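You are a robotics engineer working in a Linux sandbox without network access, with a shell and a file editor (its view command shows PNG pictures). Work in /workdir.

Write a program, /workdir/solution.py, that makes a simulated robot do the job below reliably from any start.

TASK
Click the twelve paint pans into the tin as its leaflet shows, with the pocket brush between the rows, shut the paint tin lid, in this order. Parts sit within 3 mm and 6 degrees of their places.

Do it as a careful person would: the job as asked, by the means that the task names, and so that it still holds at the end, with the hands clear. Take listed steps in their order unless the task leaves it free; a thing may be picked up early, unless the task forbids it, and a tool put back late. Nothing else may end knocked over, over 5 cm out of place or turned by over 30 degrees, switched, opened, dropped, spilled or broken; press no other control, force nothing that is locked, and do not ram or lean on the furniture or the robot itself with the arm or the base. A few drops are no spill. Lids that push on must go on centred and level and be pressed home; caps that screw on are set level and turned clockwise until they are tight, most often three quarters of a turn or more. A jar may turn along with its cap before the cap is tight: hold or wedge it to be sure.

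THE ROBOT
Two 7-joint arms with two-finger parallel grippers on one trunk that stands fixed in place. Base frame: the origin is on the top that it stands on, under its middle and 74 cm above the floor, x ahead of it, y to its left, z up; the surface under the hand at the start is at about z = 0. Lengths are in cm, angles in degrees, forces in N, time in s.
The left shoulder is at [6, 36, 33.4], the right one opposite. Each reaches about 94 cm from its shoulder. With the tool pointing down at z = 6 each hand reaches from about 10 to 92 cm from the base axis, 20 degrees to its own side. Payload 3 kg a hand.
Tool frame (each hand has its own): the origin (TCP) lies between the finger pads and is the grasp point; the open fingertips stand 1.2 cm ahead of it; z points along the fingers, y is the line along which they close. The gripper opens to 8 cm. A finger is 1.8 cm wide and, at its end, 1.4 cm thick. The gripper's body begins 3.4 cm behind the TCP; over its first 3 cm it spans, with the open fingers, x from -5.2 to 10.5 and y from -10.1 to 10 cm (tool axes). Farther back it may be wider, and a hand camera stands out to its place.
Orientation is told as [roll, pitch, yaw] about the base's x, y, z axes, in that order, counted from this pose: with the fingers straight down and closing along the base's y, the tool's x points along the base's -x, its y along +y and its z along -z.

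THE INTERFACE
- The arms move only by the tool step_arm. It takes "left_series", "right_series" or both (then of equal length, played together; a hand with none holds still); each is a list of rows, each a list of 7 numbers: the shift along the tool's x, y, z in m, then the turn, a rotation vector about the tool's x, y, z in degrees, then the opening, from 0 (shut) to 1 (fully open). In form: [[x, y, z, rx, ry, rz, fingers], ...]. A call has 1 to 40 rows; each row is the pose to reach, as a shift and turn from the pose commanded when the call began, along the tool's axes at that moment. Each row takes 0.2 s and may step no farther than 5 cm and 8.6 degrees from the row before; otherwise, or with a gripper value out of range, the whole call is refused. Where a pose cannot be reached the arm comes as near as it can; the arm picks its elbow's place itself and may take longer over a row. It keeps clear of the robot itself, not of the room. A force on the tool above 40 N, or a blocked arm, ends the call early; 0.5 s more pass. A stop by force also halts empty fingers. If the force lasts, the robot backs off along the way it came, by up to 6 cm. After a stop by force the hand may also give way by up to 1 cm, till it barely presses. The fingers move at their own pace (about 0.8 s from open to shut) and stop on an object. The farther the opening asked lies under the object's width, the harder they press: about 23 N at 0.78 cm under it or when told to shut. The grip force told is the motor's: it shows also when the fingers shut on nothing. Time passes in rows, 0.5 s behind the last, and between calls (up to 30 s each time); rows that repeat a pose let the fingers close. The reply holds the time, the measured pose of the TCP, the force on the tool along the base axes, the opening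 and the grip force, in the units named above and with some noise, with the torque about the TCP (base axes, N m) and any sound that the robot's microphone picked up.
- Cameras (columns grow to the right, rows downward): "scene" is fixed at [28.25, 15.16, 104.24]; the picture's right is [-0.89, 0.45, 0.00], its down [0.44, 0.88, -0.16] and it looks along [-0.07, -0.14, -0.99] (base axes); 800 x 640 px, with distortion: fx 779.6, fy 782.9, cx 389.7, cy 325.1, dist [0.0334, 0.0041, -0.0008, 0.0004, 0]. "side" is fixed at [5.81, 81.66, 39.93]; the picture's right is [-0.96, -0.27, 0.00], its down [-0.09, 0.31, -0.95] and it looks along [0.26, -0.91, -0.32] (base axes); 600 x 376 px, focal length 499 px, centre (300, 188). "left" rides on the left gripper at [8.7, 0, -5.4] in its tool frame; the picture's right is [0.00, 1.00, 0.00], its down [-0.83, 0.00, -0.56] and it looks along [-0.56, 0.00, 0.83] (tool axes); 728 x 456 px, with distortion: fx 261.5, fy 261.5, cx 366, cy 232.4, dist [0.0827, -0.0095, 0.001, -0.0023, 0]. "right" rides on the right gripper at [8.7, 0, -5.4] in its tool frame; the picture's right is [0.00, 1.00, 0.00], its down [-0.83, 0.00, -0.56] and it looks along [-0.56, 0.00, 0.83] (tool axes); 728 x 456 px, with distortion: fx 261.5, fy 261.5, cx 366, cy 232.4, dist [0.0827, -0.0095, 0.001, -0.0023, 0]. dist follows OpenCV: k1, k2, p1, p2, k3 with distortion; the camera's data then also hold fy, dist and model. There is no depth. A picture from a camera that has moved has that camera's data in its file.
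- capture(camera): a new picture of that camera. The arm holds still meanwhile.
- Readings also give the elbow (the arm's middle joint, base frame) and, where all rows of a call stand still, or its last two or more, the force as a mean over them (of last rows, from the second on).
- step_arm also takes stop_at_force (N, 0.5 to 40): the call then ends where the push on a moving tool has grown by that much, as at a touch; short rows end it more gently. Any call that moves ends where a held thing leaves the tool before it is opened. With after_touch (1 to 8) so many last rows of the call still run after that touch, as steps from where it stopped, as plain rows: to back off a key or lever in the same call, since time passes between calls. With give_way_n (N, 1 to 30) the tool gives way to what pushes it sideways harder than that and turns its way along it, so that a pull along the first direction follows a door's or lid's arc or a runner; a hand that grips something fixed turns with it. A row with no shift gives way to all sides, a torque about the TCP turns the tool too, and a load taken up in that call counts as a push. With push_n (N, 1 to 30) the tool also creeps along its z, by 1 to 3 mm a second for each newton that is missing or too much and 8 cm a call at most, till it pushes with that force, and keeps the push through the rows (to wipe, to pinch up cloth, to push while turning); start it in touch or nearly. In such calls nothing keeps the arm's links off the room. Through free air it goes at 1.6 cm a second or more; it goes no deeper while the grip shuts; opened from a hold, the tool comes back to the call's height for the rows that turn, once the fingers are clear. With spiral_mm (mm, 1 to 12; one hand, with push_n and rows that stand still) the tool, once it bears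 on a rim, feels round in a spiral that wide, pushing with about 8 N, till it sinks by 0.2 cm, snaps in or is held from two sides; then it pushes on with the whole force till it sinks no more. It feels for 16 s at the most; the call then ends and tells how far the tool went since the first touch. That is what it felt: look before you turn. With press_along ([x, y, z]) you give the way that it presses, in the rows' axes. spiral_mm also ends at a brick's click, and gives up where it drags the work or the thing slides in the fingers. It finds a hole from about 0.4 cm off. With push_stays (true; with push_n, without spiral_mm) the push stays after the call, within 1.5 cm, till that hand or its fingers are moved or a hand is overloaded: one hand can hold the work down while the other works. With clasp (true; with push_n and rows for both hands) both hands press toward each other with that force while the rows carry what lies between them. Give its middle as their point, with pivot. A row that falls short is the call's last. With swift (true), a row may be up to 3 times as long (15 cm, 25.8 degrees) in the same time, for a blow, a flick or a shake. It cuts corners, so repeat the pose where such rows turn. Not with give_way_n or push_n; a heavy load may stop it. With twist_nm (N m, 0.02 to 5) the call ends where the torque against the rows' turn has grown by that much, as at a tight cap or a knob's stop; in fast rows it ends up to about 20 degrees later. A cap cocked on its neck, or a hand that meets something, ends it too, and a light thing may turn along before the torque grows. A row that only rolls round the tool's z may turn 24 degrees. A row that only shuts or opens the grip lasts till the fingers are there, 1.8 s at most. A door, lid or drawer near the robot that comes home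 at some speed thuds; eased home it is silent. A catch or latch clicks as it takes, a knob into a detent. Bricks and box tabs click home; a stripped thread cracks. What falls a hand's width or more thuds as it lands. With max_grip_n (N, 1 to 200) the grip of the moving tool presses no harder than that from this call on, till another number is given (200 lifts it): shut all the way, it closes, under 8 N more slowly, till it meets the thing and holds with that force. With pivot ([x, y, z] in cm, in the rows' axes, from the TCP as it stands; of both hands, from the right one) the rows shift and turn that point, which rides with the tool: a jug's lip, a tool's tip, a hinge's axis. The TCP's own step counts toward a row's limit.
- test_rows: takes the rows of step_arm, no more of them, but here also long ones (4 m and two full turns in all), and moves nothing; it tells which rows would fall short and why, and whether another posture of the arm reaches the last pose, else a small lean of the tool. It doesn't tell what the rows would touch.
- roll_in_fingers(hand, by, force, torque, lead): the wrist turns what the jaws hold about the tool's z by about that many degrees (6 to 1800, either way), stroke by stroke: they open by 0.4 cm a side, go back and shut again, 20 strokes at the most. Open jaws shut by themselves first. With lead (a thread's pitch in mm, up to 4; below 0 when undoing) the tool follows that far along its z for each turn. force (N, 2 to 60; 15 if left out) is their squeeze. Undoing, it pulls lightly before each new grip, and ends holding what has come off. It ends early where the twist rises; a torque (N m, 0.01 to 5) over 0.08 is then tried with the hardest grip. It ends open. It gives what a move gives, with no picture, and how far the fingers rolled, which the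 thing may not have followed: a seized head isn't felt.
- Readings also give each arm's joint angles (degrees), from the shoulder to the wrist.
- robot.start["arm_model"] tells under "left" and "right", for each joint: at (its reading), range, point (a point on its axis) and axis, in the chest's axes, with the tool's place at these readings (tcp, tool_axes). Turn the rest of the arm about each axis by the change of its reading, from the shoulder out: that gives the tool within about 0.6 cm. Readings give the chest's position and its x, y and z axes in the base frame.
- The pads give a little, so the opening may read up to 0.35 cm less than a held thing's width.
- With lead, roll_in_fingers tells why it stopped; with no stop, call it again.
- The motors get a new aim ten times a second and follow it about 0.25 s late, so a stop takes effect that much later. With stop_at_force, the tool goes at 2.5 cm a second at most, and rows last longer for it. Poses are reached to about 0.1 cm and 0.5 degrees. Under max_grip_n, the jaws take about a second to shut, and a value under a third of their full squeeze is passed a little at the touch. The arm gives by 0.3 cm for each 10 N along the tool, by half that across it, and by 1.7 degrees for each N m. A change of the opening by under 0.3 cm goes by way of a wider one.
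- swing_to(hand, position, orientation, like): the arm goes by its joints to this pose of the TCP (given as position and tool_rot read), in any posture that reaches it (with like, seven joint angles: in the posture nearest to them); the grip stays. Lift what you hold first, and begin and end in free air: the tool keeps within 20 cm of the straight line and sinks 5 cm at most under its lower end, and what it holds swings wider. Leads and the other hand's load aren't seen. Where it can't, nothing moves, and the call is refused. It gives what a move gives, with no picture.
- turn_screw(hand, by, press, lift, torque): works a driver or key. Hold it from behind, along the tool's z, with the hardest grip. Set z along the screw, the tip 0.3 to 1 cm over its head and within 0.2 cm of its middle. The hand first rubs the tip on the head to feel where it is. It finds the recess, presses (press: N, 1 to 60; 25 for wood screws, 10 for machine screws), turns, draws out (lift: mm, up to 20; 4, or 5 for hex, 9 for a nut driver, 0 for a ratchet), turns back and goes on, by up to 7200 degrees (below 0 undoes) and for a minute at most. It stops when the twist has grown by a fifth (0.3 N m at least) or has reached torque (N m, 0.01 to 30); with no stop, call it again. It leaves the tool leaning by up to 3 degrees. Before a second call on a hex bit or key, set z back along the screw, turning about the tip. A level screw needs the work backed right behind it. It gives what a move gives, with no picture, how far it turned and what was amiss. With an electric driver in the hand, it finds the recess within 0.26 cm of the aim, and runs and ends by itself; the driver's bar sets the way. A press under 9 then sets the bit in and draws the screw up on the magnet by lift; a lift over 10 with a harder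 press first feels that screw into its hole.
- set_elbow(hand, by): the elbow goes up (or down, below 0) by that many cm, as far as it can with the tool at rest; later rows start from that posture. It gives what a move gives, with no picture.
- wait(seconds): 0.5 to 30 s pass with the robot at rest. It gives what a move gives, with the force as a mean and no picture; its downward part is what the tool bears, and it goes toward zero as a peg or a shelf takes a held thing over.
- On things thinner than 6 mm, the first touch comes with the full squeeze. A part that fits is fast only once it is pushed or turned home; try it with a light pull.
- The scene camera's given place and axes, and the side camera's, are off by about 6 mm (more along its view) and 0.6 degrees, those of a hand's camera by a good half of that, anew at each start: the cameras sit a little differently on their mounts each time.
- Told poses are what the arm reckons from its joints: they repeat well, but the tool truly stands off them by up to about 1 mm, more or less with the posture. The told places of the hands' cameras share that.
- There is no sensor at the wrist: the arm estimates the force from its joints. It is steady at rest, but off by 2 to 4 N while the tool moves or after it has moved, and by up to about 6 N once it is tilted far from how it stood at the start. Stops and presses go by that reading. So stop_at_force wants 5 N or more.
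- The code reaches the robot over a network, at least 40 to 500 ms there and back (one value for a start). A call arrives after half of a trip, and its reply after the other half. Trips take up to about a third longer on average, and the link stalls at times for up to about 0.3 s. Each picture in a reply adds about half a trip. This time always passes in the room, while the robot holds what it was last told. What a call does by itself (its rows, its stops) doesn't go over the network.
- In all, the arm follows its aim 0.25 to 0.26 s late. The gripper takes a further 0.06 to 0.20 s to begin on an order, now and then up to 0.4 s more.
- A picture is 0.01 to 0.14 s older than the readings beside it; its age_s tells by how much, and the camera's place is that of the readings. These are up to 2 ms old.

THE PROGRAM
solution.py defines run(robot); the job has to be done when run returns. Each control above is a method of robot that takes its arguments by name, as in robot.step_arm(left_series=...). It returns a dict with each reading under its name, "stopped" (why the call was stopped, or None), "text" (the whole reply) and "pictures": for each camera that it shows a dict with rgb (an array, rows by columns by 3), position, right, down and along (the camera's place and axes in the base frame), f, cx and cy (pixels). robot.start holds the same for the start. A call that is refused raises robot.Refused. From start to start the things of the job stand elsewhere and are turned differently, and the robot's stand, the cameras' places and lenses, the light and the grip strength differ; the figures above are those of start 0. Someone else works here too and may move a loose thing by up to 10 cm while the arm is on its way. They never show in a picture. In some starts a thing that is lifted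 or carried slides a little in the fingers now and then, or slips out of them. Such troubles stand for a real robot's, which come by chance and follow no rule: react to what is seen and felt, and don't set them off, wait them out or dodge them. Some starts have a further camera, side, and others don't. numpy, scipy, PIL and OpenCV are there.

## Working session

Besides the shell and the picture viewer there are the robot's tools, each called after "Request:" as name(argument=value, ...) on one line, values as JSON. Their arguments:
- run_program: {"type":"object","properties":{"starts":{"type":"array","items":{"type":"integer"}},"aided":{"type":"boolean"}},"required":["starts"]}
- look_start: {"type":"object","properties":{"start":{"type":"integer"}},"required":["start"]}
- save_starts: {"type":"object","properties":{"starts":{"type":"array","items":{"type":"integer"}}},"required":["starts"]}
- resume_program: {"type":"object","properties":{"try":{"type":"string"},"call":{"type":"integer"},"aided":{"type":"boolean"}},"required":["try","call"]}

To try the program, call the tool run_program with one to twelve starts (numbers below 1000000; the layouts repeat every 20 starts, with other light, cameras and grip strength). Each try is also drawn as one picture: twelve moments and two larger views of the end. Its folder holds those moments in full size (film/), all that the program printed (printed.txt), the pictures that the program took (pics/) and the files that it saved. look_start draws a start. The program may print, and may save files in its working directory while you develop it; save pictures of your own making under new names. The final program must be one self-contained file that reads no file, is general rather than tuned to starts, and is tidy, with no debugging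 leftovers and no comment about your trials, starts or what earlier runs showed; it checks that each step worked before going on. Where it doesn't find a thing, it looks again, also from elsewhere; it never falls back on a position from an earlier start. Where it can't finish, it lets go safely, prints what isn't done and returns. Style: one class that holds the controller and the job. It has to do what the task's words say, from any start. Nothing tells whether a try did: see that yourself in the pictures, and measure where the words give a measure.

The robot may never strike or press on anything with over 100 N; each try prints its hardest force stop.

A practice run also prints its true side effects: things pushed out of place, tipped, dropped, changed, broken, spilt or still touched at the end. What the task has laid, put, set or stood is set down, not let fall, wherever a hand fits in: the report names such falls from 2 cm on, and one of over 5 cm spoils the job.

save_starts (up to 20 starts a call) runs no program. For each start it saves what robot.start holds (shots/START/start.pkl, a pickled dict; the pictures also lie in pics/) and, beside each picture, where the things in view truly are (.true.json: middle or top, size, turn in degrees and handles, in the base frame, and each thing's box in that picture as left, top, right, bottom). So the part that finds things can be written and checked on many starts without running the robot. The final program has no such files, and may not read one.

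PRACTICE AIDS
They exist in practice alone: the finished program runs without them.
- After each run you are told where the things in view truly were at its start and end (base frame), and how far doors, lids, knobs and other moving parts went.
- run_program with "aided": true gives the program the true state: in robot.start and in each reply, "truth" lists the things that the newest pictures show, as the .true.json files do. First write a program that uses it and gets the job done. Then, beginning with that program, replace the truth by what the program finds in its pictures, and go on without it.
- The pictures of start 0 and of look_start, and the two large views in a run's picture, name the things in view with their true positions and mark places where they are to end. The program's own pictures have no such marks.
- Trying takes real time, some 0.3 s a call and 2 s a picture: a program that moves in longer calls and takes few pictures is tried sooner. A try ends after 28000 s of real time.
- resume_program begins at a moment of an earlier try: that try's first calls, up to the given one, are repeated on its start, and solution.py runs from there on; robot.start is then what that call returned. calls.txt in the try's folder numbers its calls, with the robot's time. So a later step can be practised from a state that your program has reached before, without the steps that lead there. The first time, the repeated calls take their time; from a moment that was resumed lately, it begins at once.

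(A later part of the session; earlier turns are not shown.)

Request:
run_program(starts=[62,64,67,69], aided=true)

```text
start 62: the program ran to its end; ended at 762 s after 591 calls; force stops 0; side effects: none; picture: runs/037_start62/film.png
truly, at the start (base frame, cm): pocket brush middle [42.0, -25.1, 1.3], turned -22.0 degrees; yellow paint pan middle [34.8, -16.7, 1.4], turned -179.0 degrees; orange paint pan middle [25.0, 16.0, 1.4], turned -92.0 degrees; red paint pan middle [25.2, -27.8, 1.4], turned 87.0 degrees; pink paint pan middle [33.0, 22.0, 1.4], turned -83.0 degrees; purple paint pan middle [25.7, 8.2, 1.4], turned -154.0 degrees; blue paint pan middle [33.0, -23.0, 1.4], turned -88.0 degrees; teal paint pan middle [33.0, 16.0, 1.4], turned -89.0 degrees; green paint pan middle [25.0, -17.0, 1.4], turned -97.0 degrees; beige paint pan middle [33.0, 10.0, 1.4], turned -95.0 degrees; brown paint pan middle [33.0, -29.0, 1.4], turned -82.0 degrees; grey paint pan middle [25.0, -23.0, 1.4], turned -91.0 degrees; black paint pan middle [25.7, 20.8, 1.4], turned -56.0 degrees; paint tin lid middle [40.3, -3.5, 6.3], turned to 125.0 degrees (shut 0.0, open 125.0); paint tin leaflet middle [62.5, -1.1, 13.3], turned -93.0 degrees; paint tin drawing board middle [35.0, -3.5, 0.7], turned -90.0 degrees
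truly, at the end (base frame, cm): pocket brush middle [42.0, -25.1, 1.3], turned -22.0 degrees; yellow paint pan middle [33.3, 2.1, 1.8], turned -90.0 degrees; orange paint pan middle [33.1, -0.3, 2.1], turned -88.0 degrees; red paint pan middle [33.3, -2.3, 1.8], turned 90.0 degrees; pink paint pan middle [33.3, -4.5, 1.8], turned -90.0 degrees; purple paint pan middle [33.3, -6.8, 1.8], turned -90.0 degrees; blue paint pan middle [33.3, -9.0, 1.8], turned -90.0 degrees; teal paint pan middle [27.7, 2.1, 1.8], turned -90.0 degrees; green paint pan middle [27.7, -0.1, 1.8], turned -91.0 degrees; beige paint pan middle [27.7, -2.3, 1.8], turned -92.0 degrees; brown paint pan middle [27.7, -4.5, 1.8], turned -90.0 degrees; grey paint pan middle [27.7, -6.8, 1.8], turned 90.0 degrees; black paint pan middle [27.7, -9.0, 1.8], turned -90.0 degrees; paint tin lid middle [40.3, -3.4, 6.3], turned to 125.0 degrees (shut 0.0, open 125.0); door lever middle [77.2, 71.1, 28.1], turned to -0.0 degrees (shut 0.0, open 40.0)
truly, parts that move: paint tin lid turns from 0 (shut) to 125 (open) degrees: 125 at the start, 125 to 125 on the way, 125 at the end; door lever turns from 0 (shut) to 40 (open) degrees: -0 at the start, -0 to -0 on the way, -0 at the end
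33.03 -0.06  1.79] [31.97  1.72  6.6  -0.1   0.    0.1 ]
  #433-436 search yellow true [  3.3  17.9   1.4  60.  180. ] seen False ('upside down', 3.2, 18.0, 1.2)
  #433-436 search orange true [  2.5   3.4   1.9 -93.    7. ] seen [ 2.6  3.4  1.8  0.   0.  -4.1] ('upside down', 3.2, 18.0, 1.2)
#436 no plan ['orange']
#453 no plan ['orange']
#472 no plan ['orange']
#480 home_in failed grey [ 28.01 -13.     1.2    0.8    0.15   5.45] [ 28.01 -13.     1.2    0.8    0.15   5.45] [ 28.1 -13.2   1.4 -84.    0. ]
#480 no plan ['orange']
#480 no plan ['orange']
#485 drag grey [ 28.01 -13.     1.2 ] [ 27.93 -13.69   5.78  -0.3    0.     0.1 ]
  #485-488 search yellow true [  3.   17.9   1.4  60.  180. ] seen False ('upside down', 2.9, 18.1, 1.2)
  #485-488 search grey true [ -2.6 -10.    1.4 -84.    0. ] seen [-2.7 -9.8  1.3  0.   0.   6.2] ('upside down', 2.9, 18.1, 1.2)
#488 no plan ['orange']
#500 no plan ['orange']
#518 put grey l OK seen-exp [-0.18  0.08 -0.1 ] ag 0.27 ('true-exp', array([ 0.07, -0.06,  0.01]), 'yaw 0 tilt 0')
#518 no plan ['orange']
#518 no plan ['orange']
#519 plan pan upside down left shift cost 0.0 [  33.   15.    2.    0.  -28. -121.] -> [  33.   19.    3.    0.   48. -120.] ways 2 z 4.8
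  #531-535 search yellow true [   3.6   22.8    1.8 -120.    90. ] seen False ('on its side', 3.4, 22.8, 1.9)
#535 no plan ['orange']
#535 no plan ['orange']
#536 plan pan on its side left shift cost 0.0 [  34.   20.    3.    0.  -28. -120.] -> [  33.   19.    3.    0.   48. -120.] ways 2 z 4.8
#539 home_in failed pan on its side [ 33.8   19.62   1.85  -1.81   0.69 -29.99] None [('yell', [34.0, 19.6, 1.8], -120.0, 90)]
  #539-543 search yellow true [   3.6   22.8    1.8 -120.    90. ] seen False ('on its side', 3.4, 22.8, 1.8)
#543 no plan ['orange']
#543 no plan ['orange']
#544 plan pan on its side left shift cost 0.0 [34. 20.  3.  0. 48. 60.] -> [ 33.  19.   2.   0. -28.  30.] ways 2 z 4.8
  #555-558 search yellow true [   3.5   22.3    1.4 -150.     0. ] seen [  3.4  22.2   1.3   0.    0.  -59.8]
#558 no plan ['orange']
#577 put yellow l -- seen-exp [ 0.01  0.07 -0.18] ag 0.75 ('true-exp', array([ 0.26, -0.05, -0.  ]), 'yaw 0 tilt 0')
  #577-580 search yellow true [  2.9   5.5   1.9 -90.    0. ] seen [ 2.8  5.5  1.8  0.   0.  -0.4]
#588 nudge yellow 1 OK [ 33.3   2.1   1.8 -90.    0. ]
#588 no plan ['orange']
#588 no plan ['orange']
#588 no plan ['orange']
Stopped: no way to take: orange
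Not in place: orange, brush
The lid is not shut.
calls 591 t 762.2

start 64: the program ran to its end; ended at 874 s after 671 calls; force stops 0; side effects: none; picture: runs/037_start64/film.png
truly, at the start (base frame, cm): pocket brush middle [40.5, -23.5, 1.3], turned -90.0 degrees; yellow paint pan middle [32.8, -18.9, 1.4], turned -117.0 degrees; orange paint pan middle [26.9, 14.4, 1.4], turned 23.0 degrees; red paint pan middle [25.0, -29.0, 1.4], turned -85.0 degrees; pink paint pan middle [33.0, 22.0, 1.4], turned -83.0 degrees; purple paint pan middle [25.0, 10.0, 1.4], turned -98.0 degrees; blue paint pan middle [33.0, -23.0, 1.4], turned -88.0 degrees; teal paint pan middle [33.0, 16.0, 1.4], turned -89.0 degrees; green paint pan middle [25.0, -17.0, 1.4], turned -97.0 degrees; beige paint pan middle [33.0, 10.0, 1.4], turned -95.0 degrees; brown paint pan middle [34.5, -30.0, 1.4], turned -138.0 degrees; grey paint pan middle [25.0, -23.0, 1.4], turned -91.0 degrees; black paint pan middle [26.0, 22.9, 1.4], turned 12.0 degrees; paint tin lid middle [40.3, -3.5, 6.3], turned to 125.0 degrees (shut 0.0, open 125.0); paint tin leaflet middle [61.7, 3.3, 13.3], turned -91.0 degrees
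truly, at the end (base frame, cm): pocket brush middle [30.6, -3.5, 1.7], turned -90.0 degrees; yellow paint pan middle [33.4, 2.0, 1.8], turned -90.0 degrees; orange paint pan middle [33.4, -0.2, 1.8], turned -90.0 degrees; red paint pan middle [33.4, -2.4, 1.8], turned -90.0 degrees; pink paint pan middle [33.4, -4.6, 1.8], turned -90.0 degrees; purple paint pan middle [33.4, -6.8, 1.8], turned -90.0 degrees; blue paint pan middle [33.4, -9.1, 1.8], turned -90.0 degrees; teal paint pan middle [27.8, 2.0, 1.8], turned -90.0 degrees; green paint pan middle [27.8, -0.2, 1.8], turned -90.0 degrees; beige paint pan middle [27.8, -2.4, 1.8], turned -89.0 degrees; brown paint pan middle [27.8, -4.6, 1.8], turned -90.0 degrees; grey paint pan middle [27.8, -6.9, 1.8], turned -90.0 degrees; black paint pan middle [27.8, -9.1, 1.8], turned -90.0 degrees; paint tin lid middle [30.5, -3.5, 2.6], turned to -0.0 degrees (shut 0.0, open 125.0)
truly, parts that move: paint tin lid turns from 0 (shut) to 125 (open) degrees: 125 at the start, -0 to 125 on the way, -0 at the end
#447-450 search yellow true [  0.3  -4.8   2.6 -99.   17. ] seen [  0.4  -5.    1.8   0.    0.  -13. ]
#451 plan yellow left shift cost 10.8 [ 31.  -8.   4.   0. -15. -13.] -> [ 31. -17.   3.   0. -15.   0.] ways 2 z 5.4
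#473 DROP yellow [ 1.79 -1.71  6.08]
  #474-477 search yellow true [  0.7  -8.7   1.4 -90.    0. ] seen [ 0.8 -8.6  1.3  0.   0.   0.5]
#477 no plan ['yellow']
#482 drag yellow [ 31.45 -11.99   1.35] [ 31.46 -14.26   5.87   0.1    0.     0.1 ]
  #482-485 search yellow true [  0.7  -9.7   1.4 -90.    0. ] seen [ 0.8 -9.6  1.3  0.   0.   0.8]
#486 plan yellow left shift cost 13.6 [  31.  -13.    3.    0.   20. -114.] -> [  28.  -17.    3.    0.   20. -120.] ways 2 z 5.5
#528 DROP brush [-1.84 -8.8   6.17]
  #529-532 search brush true [ -2.7 -15.7   1.3 -89.    3. ] seen [ -2.6 -15.6   1.3   0.    0.   91.1]
#543 DROP brush [-0.96 -0.    5.97]
  #544-547 search brush true [ -0.4  -5.1   2.2 -92.   93. ] seen [-0.3 -5.6  2.4  0.   0.  88.6]
#550 home_in failed brush [30.38 -8.97  2.4   0.    0.   88.57] None [ 30.2  -8.5   2.2 -92.   93. ]
  #550-553 search brush true [ -0.4  -5.1   2.2 -92.   93. ] seen [-0.3 -5.3  2.4  0.   0.  88.7]
#558 drag brush [30.32 -8.77  2.4 ] [ 30.24 -10.9    6.84   0.    -0.3    0.2 ]
  #558-561 search brush true [ -0.4  -7.9   2.4 -92.   90. ] seen [-0.3 -7.8  2.4  0.   0.  88.3]
#584 DROP brush [-1.   -0.02  6.07]
  #585-588 search brush true [ -2.3  -8.1   2.5 -99.   34. ] seen [-2.2 -7.9  2.8  0.   0.  81.7]
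#593 home_in failed brush [ 28.39 -11.37   2.8    0.     0.    81.69] None [ 28.3 -11.5   2.5 -99.   34. ]
  #593-599 search brush true [ -2.3  -8.1   2.5 -99.   34. ] seen [-2.2 -7.8  2.8  0.   0.  81.5]
#604 home_in failed brush [ 28.49 -11.27   2.8    0.     0.    81.46] None [ 28.3 -11.5   2.5 -99.   34. ]
  #604-607 search brush true [ -2.3  -8.1   2.5 -99.   34. ] seen [-2.2 -7.8  2.8  0.   0.  80.6]
#612 drag brush [ 28.46 -11.23   2.8 ] [ 28.3  -10.93   7.42  -0.1    0.    -0.1 ]
  #612-615 search brush true [ -2.3  -8.2   2.5 -99.   34. ] seen [-2.2 -8.1  2.8  0.   0.  81.9]
  #635-638 search brush true [ -0.    0.3   1.7 -90.   30. ] seen [ 0.   0.4  1.7  0.   0.  89.9]
#643 nudge brush 1 -- [ 30.5  -3.5   1.7 -90.   30. ]
  #643-646 search brush true [ -0.    0.    1.7 -90.   30. ] seen [-0.   0.   1.7  0.   0.  89.9]
#650 nudge brush 2 OK [ 30.5  -3.5   1.7 -90.   30. ]
 #662 l [28.14, -3.45, 4.63] heard: click
brush [ 30.6  -3.5   1.7 -90.   33. ]
The tin is filled and shut.
calls 671 t 874.4

start 67: the program ran to its end; ended at 983 s after 598 calls; force stops 0; side effects: none; picture: runs/037_start67/film.png
truly, at the start (base frame, cm): pocket brush middle [40.5, -23.5, 1.3], turned -90.0 degrees; yellow paint pan middle [33.0, -17.0, 1.4], turned -94.0 degrees; orange paint pan middle [25.0, 16.0, 1.4], turned -92.0 degrees; red paint pan middle [25.0, -29.0, 1.4], turned -85.0 degrees; pink paint pan middle [33.0, 22.0, 1.4], turned -83.0 degrees; purple paint pan middle [23.4, 8.4, 1.4], turned -142.0 degrees; blue paint pan middle [33.0, -23.0, 1.4], turned -88.0 degrees; teal paint pan middle [33.0, 16.0, 1.4], turned -89.0 degrees; green paint pan middle [25.0, -17.0, 1.4], turned -97.0 degrees; beige paint pan middle [33.0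, 10.0, 1.4], turned -95.0 degrees; brown paint pan middle [33.0, -29.0, 1.4], turned -82.0 degrees; grey paint pan middle [25.0, -23.0, 1.4], turned -91.0 degrees; black paint pan middle [25.0, 22.0, 1.4], turned -86.0 degrees; paint tin lid middle [40.3, -3.5, 6.3], turned to 125.0 degrees (shut 0.0, open 125.0); paint tin leaflet middle [61.3, -5.4, 13.3], turned -90.0 degrees; paint tin drawing board middle [35.0, -3.5, 0.7], turned -90.0 degrees
truly, at the end (base frame, cm): pocket brush middle [30.5, -3.5, 1.7], turned -90.0 degrees; yellow paint pan middle [33.4, 2.0, 1.8], turned 90.0 degrees; orange paint pan middle [33.4, -0.2, 1.8], turned -90.0 degrees; red paint pan middle [33.4, -2.4, 1.8], turned -90.0 degrees; pink paint pan middle [33.4, -4.6, 1.8], turned -90.0 degrees; purple paint pan middle [33.4, -6.9, 1.8], turned -90.0 degrees; blue paint pan middle [33.4, -9.1, 1.8], turned -90.0 degrees; teal paint pan middle [27.8, 2.0, 1.8], turned -89.0 degrees; green paint pan middle [27.8, -0.2, 1.8], turned 90.0 degrees; beige paint pan middle [27.8, -2.4, 1.8], turned -91.0 degrees; brown paint pan middle [27.8, -4.6, 1.8], turned -90.0 degrees; grey paint pan middle [27.8, -6.8, 1.8], turned 90.0 degrees; black paint pan middle [27.8, -9.1, 1.8], turned -90.0 degrees; paint tin lid middle [30.5, -3.5, 2.6], turned to -0.0 degrees (shut 0.0, open 125.0)
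truly, parts that move: paint tin lid turns from 0 (shut) to 125 (open) degrees: 125 at the start, -0 to 125 on the way, -0 at the end
> [ 28. -22.   2.   0.   0. -90.] ways 2 z 4.5
  #349-352 search green true [ -3.  -17.9   1.8 -91.   90. ] seen False ('on its side', -2.9, -17.9, 1.8)
#353 plan pan on its side left shift cost 0.0 [  28.  -21.    2.    0.    0. -181.] -> [  28.  -26.    2.    0.    0. -180.] ways 2 z 4.5
  #365-369 search green true [ -3.1 -22.1   1.8 -90.   90. ] seen False ('on its side', -2.9, -22.1, 1.8)
#370 plan pan on its side left shift cost 0.0 [ 28. -26.   3.   0. -28. -90.] -> [ 28. -22.   3.   0.  48. -30.] ways 2 z 4.8
  #382-385 search green true [ -3.4 -17.8   1.4 150.  180. ] seen False ('upside down', -3.3, -17.7, 1.4)
#386 plan pan upside down left shift cost 0.0 [ 27. -21.   3.   0. -28. -30.] -> [ 28. -22.   3.   0.  48. -30.] ways 2 z 4.8
  #397-400 search green true [ -3.8 -17.6   1.8 -30.   90. ] seen False ('on its side', -3.7, -17.5, 1.9)
#401 plan pan on its side left shift cost 0.0 [ 27. -21.   3.   0. -28. -30.] -> [ 28. -22.   3.   0.  48. -30.] ways 2 z 4.8
  #412-415 search green true [ -3.7 -18.    1.4 -25.    0. ] seen [ -3.6 -18.    1.4   0.    0.   64.5]
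#446 DROP brush [-1.3  -2.23  6.12]
  #447-450 search brush true [ -1.8  -7.9   2.5 -92.   12. ] seen [-1.7 -7.9  2.8  0.   0.  88.7]
#461 DROP brush [-1.07  0.01  6.17]
  #462-465 search brush true [ -1.7  -7.2   2.6 -91.   13. ] seen [-1.6 -7.2  2.8  0.   0.  89.2]
#470 home_in failed brush [ 29.   -10.74   2.8    0.     0.    89.18] None [ 28.9 -10.8   2.6 -91.   13. ]
  #470-476 search brush true [ -1.7  -7.2   2.6 -91.   13. ] seen [-1.5 -7.1  2.8  0.   0.  89.4]
#481 drag brush [ 29.05 -10.69   2.8 ] [ 30.   -12.49   7.32  -0.4    0.     0.2 ]
  #481-484 search brush true [ -0.1  -8.1   2.3 -92.  149. ] seen [-0.  -8.2  2.4  0.   0.  87.8]
 #527 l [27.52, -25.45, 6.38] left hand out of reach, approached as far as the arm can: row 1 (row 1: the arm would meet the other arm; short by 3.8 cm and 0.0 degrees)
 #540 r [30.62, -21.5, 4.93] stopped in row 1 (right hand): the held thing left the tool; the commanded pose is now the measured one
#540 carry failed brush [ 30.62 -21.5    4.93  -0.1   19.9   90.2 ] 0.0
  #540-543 search brush true [ -1.9 -18.    1.3 -90.  149. ] seen [ -1.9 -18.    1.3   0.    0.   90. ]
  #564-576 search brush true [ -0.1   0.1   1.7 -90.  150. ] seen [-0.1  0.1  1.7  0.   0.  90.1]
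#580 nudge brush 1 OK [ 30.5  -3.5   1.7 -90.  150. ]
 #589 l [28.19, -3.5, 4.76] heard: click
brush [ 30.5  -3.5   1.7 -90.  150. ]
The tin is filled and shut.
calls 598 t 983.2

start 69: the program ran to its end; ended at 1131 s after 785 calls; force stops 2, the hardest at 40 N; side effects: none; picture: runs/037_start69/film.png
truly, at the start (base frame, cm): pocket brush middle [35.5, -18.5, 1.3], turned -90.0 degrees; yellow paint pan middle [28.0, -12.0, 1.4], turned -94.0 degrees; orange paint pan middle [18.0, 22.6, 1.4], turned 76.0 degrees; red paint pan middle [20.0, -24.0, 1.4], turned -85.0 degrees; pink paint pan middle [28.0, 27.0, 1.4], turned -83.0 degrees; purple paint pan middle [20.0, 15.0, 1.4], turned -98.0 degrees; blue paint pan middle [26.1, -17.5, 1.4], turned 46.0 degrees; teal paint pan middle [28.0, 21.0, 1.4], turned -89.0 degrees; green paint pan middle [20.0, -12.0, 1.4], turned -97.0 degrees; beige paint pan middle [28.0, 15.0, 1.4], turned -95.0 degrees; brown paint pan middle [28.0, -24.0, 1.4], turned -82.0 degrees; grey paint pan middle [20.0, -18.0, 1.4], turned -91.0 degrees; black paint pan middle [20.0, 27.0, 1.4], turned -86.0 degrees; paint tin lid middle [35.3, 1.5, 6.3], turned to 125.0 degrees (shut 0.0, open 125.0); paint tin leaflet middle [57.3, -2.2, 13.3], turned -91.0 degrees; paint tin drawing board middle [30.0, 1.5, 0.7], turned -90.0 degrees
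truly, at the end (base frame, cm): pocket brush middle [25.6, 1.4, 1.7], turned -90.0 degrees; yellow paint pan middle [28.4, 7.0, 1.8], turned 90.0 degrees; orange paint pan middle [28.4, 4.8, 1.8], turned 90.0 degrees; red paint pan middle [28.4, 2.6, 1.8], turned -90.0 degrees; pink paint pan middle [28.4, 0.3, 1.8], turned -90.0 degrees; purple paint pan middle [28.4, -1.9, 1.8], turned 88.0 degrees; blue paint pan middle [28.4, -4.1, 1.8], turned 90.0 degrees; teal paint pan middle [22.8, 7.0, 1.8], turned -92.0 degrees; green paint pan middle [22.8, 4.8, 1.8], turned -90.0 degrees; beige paint pan middle [22.8, 2.6, 1.8], turned -90.0 degrees; brown paint pan middle [22.8, 0.3, 1.8], turned -90.0 degrees; grey paint pan middle [22.8, -1.9, 1.8], turned -89.0 degrees; black paint pan middle [22.8, -4.1, 1.8], turned -92.0 degrees; paint tin lid middle [25.5, 1.5, 2.6], turned to -0.0 degrees (shut 0.0, open 125.0); door lever middle [72.2, 76.1, 28.1], turned to -0.0 degrees (shut 0.0, open 40.0)
truly, parts that move: paint tin lid turns from 0 (shut) to 125 (open) degrees: 125 at the start, -0 to 125 on the way, -0 at the end; door lever turns from 0 (shut) to 40 (open) degrees: -0 at the start, -0 to -0 on the way, -0 at the end
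en [-1.6  8.8  1.4  0.   0.   2. ]
 #591 r [23.91, 10.95, 3.12] stopped in row 4 (right hand): the force on the tool passed its limit at 40 N (the readings are from after the stop); the commanded pose is now the me
#592 drag teal [23.86 10.22  1.35] [23.86 10.93  6.08  0.   -0.2   0.1 ]
  #592-595 search teal true [-1.7  8.8  1.4 92.   0. ] seen [-1.6  8.8  1.3  0.   0.   1.6]
#596 plan teal right shift cost 10.6 [24. 10.  3.  0. 20. 92.] -> [22. 15.  3.  0. 20. 90.] ways 2 z 5.2
#641 DROP brush [-0.9   0.05  8.  ]
  #642-645 search brush true [ -2.4  -5.9   2.8 -90.   60. ] seen [-2.4 -7.   2.8  0.   0.  89.6]
#648 home_in failed brush [23.14 -5.49  2.8   0.    0.   89.6 ] None [ 23.1  -4.4   2.8 -90.   60. ]
  #648-651 search brush true [ -2.4  -5.9   2.8 -90.   60. ] seen [-2.4 -7.2  2.8  0.   0.  89.9]
#654 home_in failed brush [23.14 -5.74  2.8   0.    0.   89.87] None [ 23.1  -4.4   2.8 -90.   60. ]
  #654-657 search brush true [ -2.4  -5.9   2.8 -90.   60. ] seen [-2.4 -5.8  2.8  0.   0.  89.8]
#662 drag brush [23.16 -4.35  2.8 ] [24.15 -6.33  7.31  0.    0.1   0.  ]
  #662-665 search brush true [ -1.7  -7.6   2.6 -91.   12. ] seen [-1.7 -7.7  2.8  0.   0.  88.6]
#673 home_in failed brush [23.79 -6.19  2.8   0.    0.   88.64] None [ 23.8  -6.1   2.6 -91.   12. ]
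  #673-676 search brush true [ -1.7  -7.6   2.6 -91.   12. ] seen [-1.7 -7.5  2.8  0.   0.  88.9]
#681 home_in failed brush [23.85 -6.03  2.8   0.    0.   88.94] None [ 23.8  -6.1   2.6 -91.   12. ]
  #681-684 search brush true [ -1.7  -7.6   2.6 -91.   12. ] seen [-1.7 -7.6  2.8  0.   0.  89.1]
#695 DROP brush [-0.95  0.11  6.03]
  #696-699 search brush true [  0.3  -5.4   2.2 -90.  152. ] seen [ 0.3 -5.2  2.4  0.   0.  90.1]
#704 drag brush [25.8  -3.79  2.4 ] [25.74 -4.2   6.81  0.    0.   -0.2 ]
  #704-707 search brush true [  0.2  -6.1   2.3 -89.  149. ] seen [ 0.2 -6.   2.4  0.   0.  91.7]
#707 no plan ['brush']
#712 drag brush [25.78 -4.54  2.4 ] [25.77 -6.55  6.95 -0.4   0.    0.2 ]
  #712-715 search brush true [  0.2  -8.5   2.3 -89.  149. ] seen [ 0.2 -8.5  2.4  0.   0.  91.6]
#738 DROP brush [-0.93  0.01  6.07]
  #739-742 search brush true [ -1.4  -3.2   2.8 -90.  150. ] seen [-1.3 -3.2  2.8  0.   0.  90. ]
  #757-763 search brush true [ -0.1  -0.    1.7 -90.  150. ] seen [-0.   0.   1.7  0.   0.  90.7]
#767 nudge brush 1 OK [ 25.5   1.5   1.7 -90.  150. ]
 #776 l [23.26, 1.44, 4.63] heard: click
brush [ 25.6   1.4   1.7 -90.  145. ]
The tin is filled and shut.
calls 785 t 1131.0
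```

```bash
cd /workdir; grep -n "orange" runs/037_start62/printed.txt | head -30 | cut -c1-190; echo; grep -n -B4 -A2 "40 N" runs/037_start69/printed.txt | cut -c1-200
```

```text
24:#368 put orange r -- seen-exp [ 0.05 -0.02 -0.03] ag 0.89 ('true-exp', array([ 0.01, -0.05,  0.06]), 'yaw -0 tilt 0')
26:  #368-371 search orange true [  2.8   3.3   1.9 -90.    5. ] seen [ 2.9  3.3  1.8  0.   0.  -0.7] ('upside down', 3.2, 18.0, 1.2)
27:#379 nudge orange 1 -- [ 33.1  -0.1   1.9 -90.    7. ]
29:  #379-382 search orange true [  2.8   3.3   1.9 -90.    7. ] seen [ 2.9  3.3  1.8  0.   0.  -0.8] ('upside down', 3.2, 18.0, 1.2)
30:#390 nudge orange 2 -- [ 33.   -0.1   1.9 -89.    7. ]
32:  #390-393 search orange true [  2.7   3.3   1.9 -89.    7. ] seen [ 2.8  3.3  1.8  0.   0.  -0.1] ('upside down', 3.2, 18.0, 1.2)
33:#401 nudge orange 3 -- [ 33.   -0.1   1.9 -90.    7. ]
35:  #401-404 search orange true [  2.7   3.3   1.9 -90.    7. ] seen [ 2.7  3.3  1.8  0.   0.  -0.8] ('upside down', 3.2, 18.0, 1.2)
36:#404 no plan ['orange']
37:#409 drag orange [33.01 -0.09  1.79] [31.5   2.51  6.56 -0.1   0.    0.1 ]
39:  #409-412 search orange true [  2.6   3.3   1.9 -92.    7. ] seen [ 2.7  3.3  1.8  0.   0.  -2.4] ('upside down', 3.2, 18.0, 1.2)
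40:#412 no plan ['orange']
41:#417 drag orange [32.98 -0.1   1.79] [31.97  1.62  6.53 -0.1  -0.1   0.2 ]
43:  #417-420 search orange true [  2.6   3.4   1.9 -92.    7. ] seen [ 2.7  3.4  1.8  0.   0.  -3.3] ('upside down', 3.2, 18.0, 1.2)
44:#420 no plan ['orange']
45:#425 drag orange [32.93 -0.03  1.79] [31.35  2.47  6.64 -0.1   0.1  -0.2 ]
47:  #425-428 search orange true [  2.7   3.3   1.9 -92.    7. ] seen [ 2.8  3.4  1.8  0.   0.  -2.7] ('upside down', 3.2, 18.0, 1.2)
48:#428 no plan ['orange']
49:#433 drag orange [33.03 -0.06  1.79] [31.97  1.72  6.6  -0.1   0.    0.1 ]
51:  #433-436 search orange true [  2.5   3.4   1.9 -93.    7. ] seen [ 2.6  3.4  1.8  0.   0.  -4.1] ('upside down', 3.2, 18.0, 1.2)
52:#436 no plan ['orange']
53:#453 no plan ['orange']
54:#472 no plan ['orange']
56:#480 no plan ['orange']
57:#480 no plan ['orange']
61:#488 no plan ['orange']
62:#500 no plan ['orange']
64:#518 no plan ['orange']
65:#518 no plan ['orange']
68:#535 no plan ['orange']

33-  #548-551 search teal true [ 6.2 22.4  1.4 61.   0. ] seen [  6.2  22.4   1.4   0.    0.  -29. ]
34-#566 DROP teal [-2.83  5.44  5.98]
35-  #567-570 search teal true [-1.   9.1  1.4 84.   0. ] seen [-0.9  9.2  1.4  0.   0.  -5.7]
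36-#575 plan teal right shift cost 13.6 [ 25.  11.   3.   0.  20. 109.] -> [25. 15.  3.  0. 20. 90.] ways 2 z 5.5
37: #582 r [24.62, 10.81, 3.35] stopped in row 1 (right hand): the force on the tool passed its limit at 40 N (the readings are from after the stop); the commanded pose is now the me
38-#584 take failed teal [ 24.14  12.06   7.14   0.    20.1  109.4 ] 4.68
39-  #584-587 search teal true [-1.7  8.7  1.4 92.   0. ] seen [-1.6  8.8  1.4  0.   0.   2. ]
40: #591 r [23.91, 10.95, 3.12] stopped in row 4 (right hand): the force on the tool passed its limit at 40 N (the readings are from after the stop); the commanded pose is now the me
41-#592 drag teal [23.86 10.22  1.35] [23.86 10.93  6.08  0.   -0.2   0.1 ]
42-  #592-595 search teal true [-1.7  8.8  1.4 92.   0. ] seen [-1.6  8.8  1.3  0.   0.   1.6]
```

```bash
cd /workdir && wc -l dev/main.py && sed -n 1,420p dev/main.py
```

```text
1237 dev/main.py
"""Click twelve paint pans into their tin as its leaflet shows, add the brush, shut the lid.

Lengths are in cm and angles in degrees. A pose is [x, y, z, roll, pitch, yaw]. A thing's pose is
that of its middle, with its x along its length. The tin's pose lies under its middle at z = 0,
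with its x toward the hinge. In a hand's pose z points from the fingers to the wrist, and the
camera sits on the side of -x. One hand works at a time while the other is parked.
"""
from collections import Counter
from functools import cache
from itertools import islice, product
from types import SimpleNamespace

import cv2
import numpy as np
from scipy.optimize import linear_sum_assignment
from scipy.spatial.transform import Rotation

# The robot.
SIDES = {"left": 1, "right": -1}
SHOULDER = np.array([6.0, 36.0, 33.4])
POSE_TO_TOOL = np.diag([-1.0, 1.0, -1.0])
FINGERTIP = 1.2        # how far the fingers reach past the TCP
TRAVEL_Z = 14.0        # an empty hand passes over the open lid at this height
STANDOFF = 11.7        # a hand comes in to a grip along its fingers from this far
PITCH_RANGE = (-28, 48)    # farther, the gripper's body would touch the board

# The paint set.
BOARD_Z, FLOOR_Z, SEATED_Z, RIM_Z, SHUT_LID_Z = 0.8, 1.24, 2.3, 1.9, 2.86
BOARD_X, BOARD_Y = (-10.5, 19.5), 40.0
TIN_HALF = (5.7, 7.6)
ROW_X, SLOT_PITCH, SLOT_LENGTH, DIVIDER_Z = 2.8, 2.22, 3.24, 1.5
HINGE_X, LID_OPEN, LID_TAB = 5.8, 125.0, (12.3, 0.7)
PAN_HALF, BRUSH_HALF = np.array([1.5, 0.95, 0.55]), np.array([6.0, 0.5, 0.5])
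HANDLE_X = (-5.85, -0.83) # the brush's red handle; its x points to the gold cap
BRUSH = "brush"
OVERTURNED = {            # half sizes of a pan that shows no paint from above
    "pan upside down": PAN_HALF, "pan on its side": PAN_HALF[[0, 2, 1]], "pan on end": PAN_HALF[[1, 2, 0]],
}
PAINTS = {                # red, green and blue as parts of the board's own colour
    "yellow": (1.19, 1.21, 0.33), "orange": (1.18, 0.69, 0.35), "red": (1.01, 0.31, 0.37),
    "pink": (1.17, 0.63, 1.18), "purple": (0.58, 0.40, 1.10), "blue": (0.32, 0.48, 1.32),
    "teal": (0.31, 0.89, 1.12), "green": (0.43, 0.86, 0.47), "beige": (1.10, 1.04, 0.84),
    "brown": (0.61, 0.42, 0.42), "grey": (0.69, 0.80, 1.08), "black": (0.31, 0.34, 0.43),
}
WHITE = (0.95, 1.1, 1.45) # a bare face of a pan is paler than this
BOARD_OVER_PAPER = np.array([0.88, 0.76, 0.60])


# ---------------------------------------------------------------------------------- geometry

def matrix(pose):
    return Rotation.from_euler("xyz", pose[3:], degrees=True).as_matrix()


def place(pose, points):
    """Points given in a pose's frame, in the base frame."""
    return np.asarray(points, float) @ matrix(pose).T + pose[:3]


def local(pose, points):
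    """Points given in the base frame, in a pose's frame."""
    return (points - pose[:3]) @ matrix(pose)


def at_height(pose, z):
    return np.r_[pose[:2], z, pose[3:]]


def backed(pose, by):
    """A hand's pose drawn back along its fingers."""
    return np.r_[place(pose, [0, 0, by]), pose[3:]]


def wrapped(angle, period=360):
    return (angle + period / 2) % period - period / 2


def along(start, way, step, swing):
    """Poses from start through those of way, at most step cm and swing degrees apart."""
    poses = []
    for end in way:
        change = np.abs(end - start)
        count = np.ceil(max(np.linalg.norm(change[:3]) / step, change[3:].sum() / swing, 1))
        poses += list(np.linspace(start, end, int(count) + 1)[1:])
        start = end
    return poses


def grid(xs, ys, zs):
    return np.array(list(product(xs, ys, zs)), float)


def spaced(half, step):
    return np.linspace(-half, half, int(2 * half / step) + 2)


def border(half_x, half_y, step, trim):
    """Points on a level rectangle's sides, short of its corners, and their outward normals."""
    ends = grid((-half_x, half_x), spaced(half_y - trim, step), [0])
    sides = grid(spaced(half_x - trim, step), (-half_y, half_y), [0])
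    normals = np.vstack([np.sign(ends) * [1, 0, 0], np.sign(sides) * [0, 1, 0]])
    return np.vstack([ends, sides]), normals


def half_size(name):
    return BRUSH_HALF if name == BRUSH else OVERTURNED.get(name, PAN_HALF)


def strain(hand, pose):
    """About how far a pose lies outside the space where that arm moves freely with its elbow up."""
    side, up = SIDES[hand], matrix(pose)[:, 2]
    arm = pose[:3] + 20.7 * up - SHOULDER * [1, side, 1]
    outward = arm - up * (arm @ up)
    stretch = np.linalg.norm(arm - 8.8 * outward / np.linalg.norm(outward))
    twist = side * (np.degrees(np.arctan2(arm[1], arm[0])) - pose[5])
    past_trunk = (pose[:3] + 9 * up) @ [-1.15, -side, 0]
    to_other_arm = np.hypot(arm[0], arm[1] + 2 * side * SHOULDER[1])
    excess = (23.3 - stretch, stretch - 68, (twist - 190) / 10, (-95 - twist) / 10, past_trunk,
              19.5 - to_other_arm)
    return sum(max(0.0, amount) for amount in excess)


# ------------------------------------------------------------------------------------ vision
# An outline is a solid's edge: for each sample some candidate points, of which the camera sees
# the outermost, and a level normal that points away from the solid.

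def tin_outline():
    points, out = border(*TIN_HALF, 0.3, 1.2)
    up = np.array([0, 0, 1.0])
    low = np.vstack([points - 0.29 * out + FLOOR_Z * up, points + BOARD_Z * up])
    high = np.vstack([points - 0.115 * out, points]) + RIM_Z * up
    return np.stack([low, high]), np.vstack([-out, out])


def face_outline(half_x, half_y, z):
    points, out = border(half_x, half_y, 0.2, 0.2)
    return points[None] + [0, 0, z], out


def handle_outline():
    tip, neck = HANDLE_X
    arc = np.radians(np.linspace(-80, 80, 17))
    ring = np.c_[0 * arc, np.sin(arc), np.cos(arc)]
    flanks = grid(np.linspace(tip + 0.8, neck - 0.3, 12), (-1, 1), [0])
    sides = flanks * [1, 0, 0] + 0.5 * (ring[:, None, [0, 2, 1]] * (flanks * [0, 1, 0] + [0, 0, 1]))
    cuff = np.broadcast_to(0.5 * ring[6:11] + [neck, 0, 0], (len(arc), 5, 3))
    end = grid([tip], (-0.1, 0, 0.1), [0]) + 0.3 * ring[:, None, [0, 0, 1]]
    normals = np.vstack([flanks * [0, 1, 0], [[1, 0, 0]] * 5, [[-1, 0, 0]] * 3])
    return np.concatenate([sides, cuff, end], axis=1), normals


TIN_OUTLINE, HANDLE_OUTLINE = tin_outline(), handle_outline()
PAINT_OUTLINE = face_outline(1.435, 0.885, 0.58)
LEVEL_SLACK = [0.6, 0.6, 0.01, 0, 0, 10]    # for a thing that lies level at a known height


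def outline_of(name):
    return HANDLE_OUTLINE if name == BRUSH else PAINT_OUTLINE


def altered(view, **changes):
    return SimpleNamespace(**{**vars(view), **changes})


def camera(view, mount=None):
    """The camera's true place and axes: the told ones, corrected by how it sits on its mount."""
    mount = view.mount if mount is None else mount
    return view.position + mount[:3] @ view.axes, matrix(mount).T @ view.axes


def project(view, points, mount=None):
    eye, axes = camera(view, mount)
    seen = (points - eye) @ axes.T
    x, y = (np.clip(seen[..., k] / np.maximum(seen[..., 2], 0.1), -2, 2) for k in (0, 1))
    k1, k2, p1, p2, k3 = view.distortion
    r = x * x + y * y
    scale = 1 + r * (k1 + r * (k2 + r * k3))
    bent = np.stack([x * scale + 2 * p1 * x * y + p2 * (r + 2 * x * x),
                     y * scale + 2 * p2 * x * y + p1 * (r + 2 * y * y)], axis=-1)
    return bent @ view.lens[:2, :2] + view.lens[:2, 2]


def land(view, pixels, z):
    """Where the rays through these pixels meet the level z."""
    flat = cv2.undistortPointsIter(pixels.reshape(-1, 1, 2).astype(float), view.lens,
                                   view.distortion, None, None, (3, 30, 1e-4))[:, 0]
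    eye, axes = camera(view)
    rays = np.c_[flat, np.ones(len(flat))] @ axes
    return eye + rays * (z - eye[2]) / np.minimum(rays[:, 2:], -1e-3)


def sample(image, pixels):
    pixels = np.atleast_2d(pixels.astype(np.float32).T).T
    return cv2.remap(image, pixels[..., 0], pixels[..., 1], cv2.INTER_CUBIC,
                     borderMode=cv2.BORDER_REPLICATE)


def visible(view, pixels):
    columns, rows = np.clip(np.rint(pixels), 0, np.array(view.hidden.shape[::-1]) - 1).T.astype(int)
    return view.hidden[rows, columns] == 0


def hide(view, corners):
    """Mark what the body with these corners covers in the picture."""
    ahead = corners[(corners - view.position) @ view.axes[2] > 1]
    if len(ahead):
        hull = cv2.convexHull(np.rint(project(view, ahead)).astype(np.int32))
        cv2.fillConvexPoly(view.hidden, hull, 1)


def contours(mask):
    return cv2.findContours(mask.astype(np.uint8), cv2.RETR_LIST, cv2.CHAIN_APPROX_NONE)[0]


def even_patches(view, least):
    """The contour and colour of each patch of one colour, at ever laxer bounds on evenness."""
    smooth = cv2.GaussianBlur(view.rgb, (0, 0), 0.8)
    slope = np.sqrt((cv2.Sobel(smooth, -1, 1, 0) ** 2 + cv2.Sobel(smooth, -1, 0, 1) ** 2).sum(2)) / 8
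    disc = cv2.getStructuringElement(cv2.MORPH_ELLIPSE, (5, 5))
    for bound in (2.5, 4, 6.5, 10):
        even = ((slope < bound) & (view.hidden == 0)).astype(np.uint8)
        count, labels, boxes, _ = cv2.connectedComponentsWithStats(even, connectivity=4)
        for label in range(1, count):
            x, y, width, height, area = boxes[label]
            if least <= area <= 15000:
                patch = labels[y:y + height, x:x + width] == label
                grown = cv2.dilate(np.pad(patch, 3).astype(np.uint8), disc)
                colour = np.median(view.rgb[y:y + height, x:x + width][patch], axis=0)
                yield max(contours(grown), key=len)[:, 0] + [x - 3, y - 3], colour


def oblong(points):
    """The least rectangle round points: middle, heading, length, width, and how full it is."""
    flat = points[:, :2].astype(np.float32)
    middle, (length, width), heading = cv2.minAreaRect(flat)
    if length < width:
        length, width, heading = width, length, heading + 90
    fill = cv2.contourArea(flat) / max(length * width, 1e-6)
    return np.array(middle), wrapped(heading, 180), length, width, fill


def paint_misfit(colour, board):
    """How unlike each paint a colour is beside the board's, allowing for shade, glare and clipping."""
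    shade, glare, _ = grid(np.linspace(0.8, 1.2, 9), np.linspace(0, 0.12, 5), [0]).T[..., None, None]
    lit = np.sqrt((shade * list(PAINTS.values())) ** 2 + glare / BOARD_OVER_PAPER ** 2)
    misfit = np.linalg.norm(np.minimum(lit, 255 / board) - colour / board, axis=2, keepdims=True)
    return (misfit + 0.3 * np.abs(shade - 1) + 0.85 * glare).min(0)[:, 0]


def trace(view, outline, colour, pose, mount, reach):
    """Seek, within reach pixels of an outline, where the picture turns paler than a colour."""
    candidates, normals = outline
    pixels = project(view, place(pose, candidates), mount)
    lengthwise = project(view, place(pose, candidates[0] + 0.02 * np.cross([0, 0, 1], normals)), mount)
    outside = project(view, place(pose, candidates[0] + 0.02 * normals), mount)
    tangent = lengthwise - pixels[0]
    tangent /= np.linalg.norm(tangent, axis=1, keepdims=True) + 1e-9
    normal = tangent[:, ::-1] * [1, -1]
    normal *= np.sign(((outside - pixels[0]) * normal).sum(1, keepdims=True))
    chosen = (pixels * normal).sum(2).argmax(0), np.arange(len(normals))
    pixels = pixels[chosen]

    steps = np.arange(-reach - 1, reach + 1.1, 0.25)
    lines = pixels[:, None] + steps[:, None] * normal[:, None]
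    profile = sum(sample(view.rgb, lines + k * tangent[:, None]) for k in (-1, 0, 1)) / 3
    paler = np.linalg.norm(np.maximum(profile - colour, 0), axis=2)
    rise = paler[:, 4:] - paler[:, :-4]
    best = (rise[:, 2:-2] * (1 - 0.3 * (steps[4:-4] / reach) ** 2)).argmax(1) + 2
    before, peak, after = (rise[chosen[1], best + k] for k in (-2, 0, 2))
    between = np.clip((before - after) / (2 * np.minimum(before - 2 * peak + after, -1e-6)), -1, 1)
    found = pixels + (steps[best + 2] + between / 2)[:, None] * normal
    seen = visible(view, pixels) & visible(view, found)
    keep = seen & (peak > 5)
    return candidates[chosen][keep], found[keep], normal[keep], seen.sum()


def fit(views, outline, colour, pose, slack, reaches, mount_slack=0.0):
    """Move an outline from a pose till it lies on the edges in the views.

    slack tells how far each number of the pose may be off, 0 holding it. The result has the pose,
    the camera's mount, and the share of the visible outline that lies on an edge.
    """
    prior = np.r_[pose, views[0].mount, 0.42]    # last: pixels by which blur shrinks a dark solid
    slack = np.r_[slack, [mount_slack] * 6, 0.15]
    free = np.flatnonzero(slack)
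    guess = prior.copy()
    for reach in reaches:
        edges = [trace(view, outline, colour, guess[:6], guess[6:12], reach) for view in views]

        def misses(trial):
            return np.concatenate([
                ((project(view, place(trial[:6], points), trial[6:12]) - found) * normal).sum(1)
                for view, (points, found, normal, _) in zip(views, edges)]) - trial[12]

        for _ in range(4):
            miss = misses(guess)
            slope = np.array([misses(guess + 1e-3 * np.eye(13)[k]) - miss for k in free]) / 1e-3
            pull = slope * 2 / (1 + (4 * miss / reach) ** 2)
            guess[free] -= np.linalg.solve(pull @ slope.T + np.diag(slack[free] ** -2.0),
                                           pull @ miss + (guess - prior)[free] / slack[free] ** 2)
    seen = max(sum(edge[3] for edge in edges), 0.35 * len(views) * len(outline[1]))
    agreeing = (np.abs(misses(guess)) < 0.9).sum() / seen
    return SimpleNamespace(pose=guess[:6], mount=guess[6:12], agreeing=agreeing)


class PaintTinJob:
    """The controller and the job. A step that cannot be done raises RuntimeError."""

    def __init__(self, robot):
        self.robot = robot
        self.reading = robot.start
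        self.hand = None
        self.aim = {hand: np.r_[robot.start[f"{hand}_position"], robot.start[f"{hand}_tool_rot"]]
                    for hand in SIDES}
        self.opening = {hand: robot.start[f"{hand}_grip_width"] for hand in SIDES}
        self.level = dict.fromkeys(SIDES, 0.0)                # by how much each arm's z reads high
        self.mount = {hand: np.zeros(6) for hand in SIDES}    # how each camera sits on its mount
        self.sideways = {hand: [] for hand in SIDES}          # how far off centre held things appear
        self.sounds = []
        self.tin = None
        self.leaflet = np.zeros((0, 3))    # points on the leaflet, to keep clear of
        self.slots = {}                    # each thing's place, as a pose in the tin's frame
        self.things = {}                   # each thing's pose as last seen
        self.colours = {}                  # each thing's colour as last seen
        self.nudges = Counter()            # by thing, since it was last taken
        self.misses = Counter()            # by thing, since it was last carried or dragged
        self.shifts = Counter()            # by thing, since it was last put in or rolled
        self.drags = Counter()             # by thing
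        self.failures = Counter()          # by kind of grip
        self.held = None
        self.last_at = None                # where a thing last left the fingers
        self.roll_axis = 0.0               # heading of the axis about which a pan is being rolled
        self.done = set()
        self.lid_shut = False

    # ------------------------------------------------------------------------------ the job

    def run(self):
        try:
            self.get_ready()
            self.fill_tin()
            self.shut_lid()
        except (RuntimeError, self.robot.Refused) as trouble:
            print(f"Stopped: {trouble}")
        try:
            self.set_down()
            self.park()
        except (RuntimeError, self.robot.Refused) as trouble:
            print(f"The hand could not be parked: {trouble}")
        missing = [name for name in [*PAINTS, BRUSH] if name not in self.done]
        if missing:
            print("Not in place:", ", ".join(missing))
        print("The tin is filled and shut." if self.lid_shut else "The lid is not shut.")

    def get_ready(self):
        for hand in SIDES:
            self.hand = hand
            self.park()
        self.find_tin()
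        self.calibrate()
        self.use("left")
        self.calibrate()
        self.read_leaflet()

    def fill_tin(self):
        """Put in the pans, then the brush, going back to whatever a check finds amiss."""
        for names in (list(PAINTS), [*PAINTS, BRUSH]):
            for _ in range(60):
                pending = [name for name in names if name not in self.done]
                if not pending and self.inspect():
                    break
                if pending:
                    self.advance([name for name in pending if name != BRUSH] or pending)
            else:
                raise RuntimeError("too many tries went wrong")

    def advance(self, pending):
        """Bring one of the pending things nearer to its place."""
        found = self.search(pending)
        upright = [name for name in found if name not in OVERTURNED]
        for name in upright:
            if self.almost_in(name) and self.nudges[name] < 3:
                return self.nudge(name)
        # What lies astray in the tin comes first. An overturned pan waits for room on the board.
        astray = [name for name in found if self.support(self.things[name]) == FLOOR_Z]
        for names in (astray, upright, found):
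            plan = self.choose([name for name in names if self.worth_gripping(name)])
            if plan is not None:
                return self.fetch(plan)
            stuck = [name for name in names if self.drags[name] < 4]
            if stuck:
                return self.drag(min(stuck, key=lambda name: self.drags[name] - self.things[name][2]))
        raise RuntimeError("no way to take: " + ", ".join(found))

    def worth_gripping(self, name):
        """A thing that leans steeply, or was missed again and again, is better dragged first."""
        leaning = matrix(self.things[name])[2, 2] < 0.9
        return self.misses[name] < 3 and not (leaning and self.drags[name] < 2)

    def fetch(self, plan):
        """Carry out a plan, or count it as failed so that another one is preferred."""
        self.nudges[plan.name] = 0
        if not (self.home_in(plan) and self.take(plan) and self.carry(plan)):
            self.failures[plan.kind] += 1
            self.misses[plan.name] += 1
            return
        self.misses[plan.name] = 0
        if plan.final:
            self.put_in(plan)
        else:
            self.set_down()
        self.shifts[plan.name] = 0 if plan.final or plan.roll else self.shifts[plan.name] + 1

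    # ----------------------------------------------------------------------- the controller

    def pose(self):
        """Where the working hand is, its yaw counted on past half a turn like the commanded one."""
        pose = np.r_[self.reading[f"{self.hand}_position"], self.reading[f"{self.hand}_tool_rot"]]
        pose[2] -= self.level[self.hand]
        pose[5] = self.aim[self.hand][5] + wrapped(pose[5] - self.aim[self.hand][5])
```

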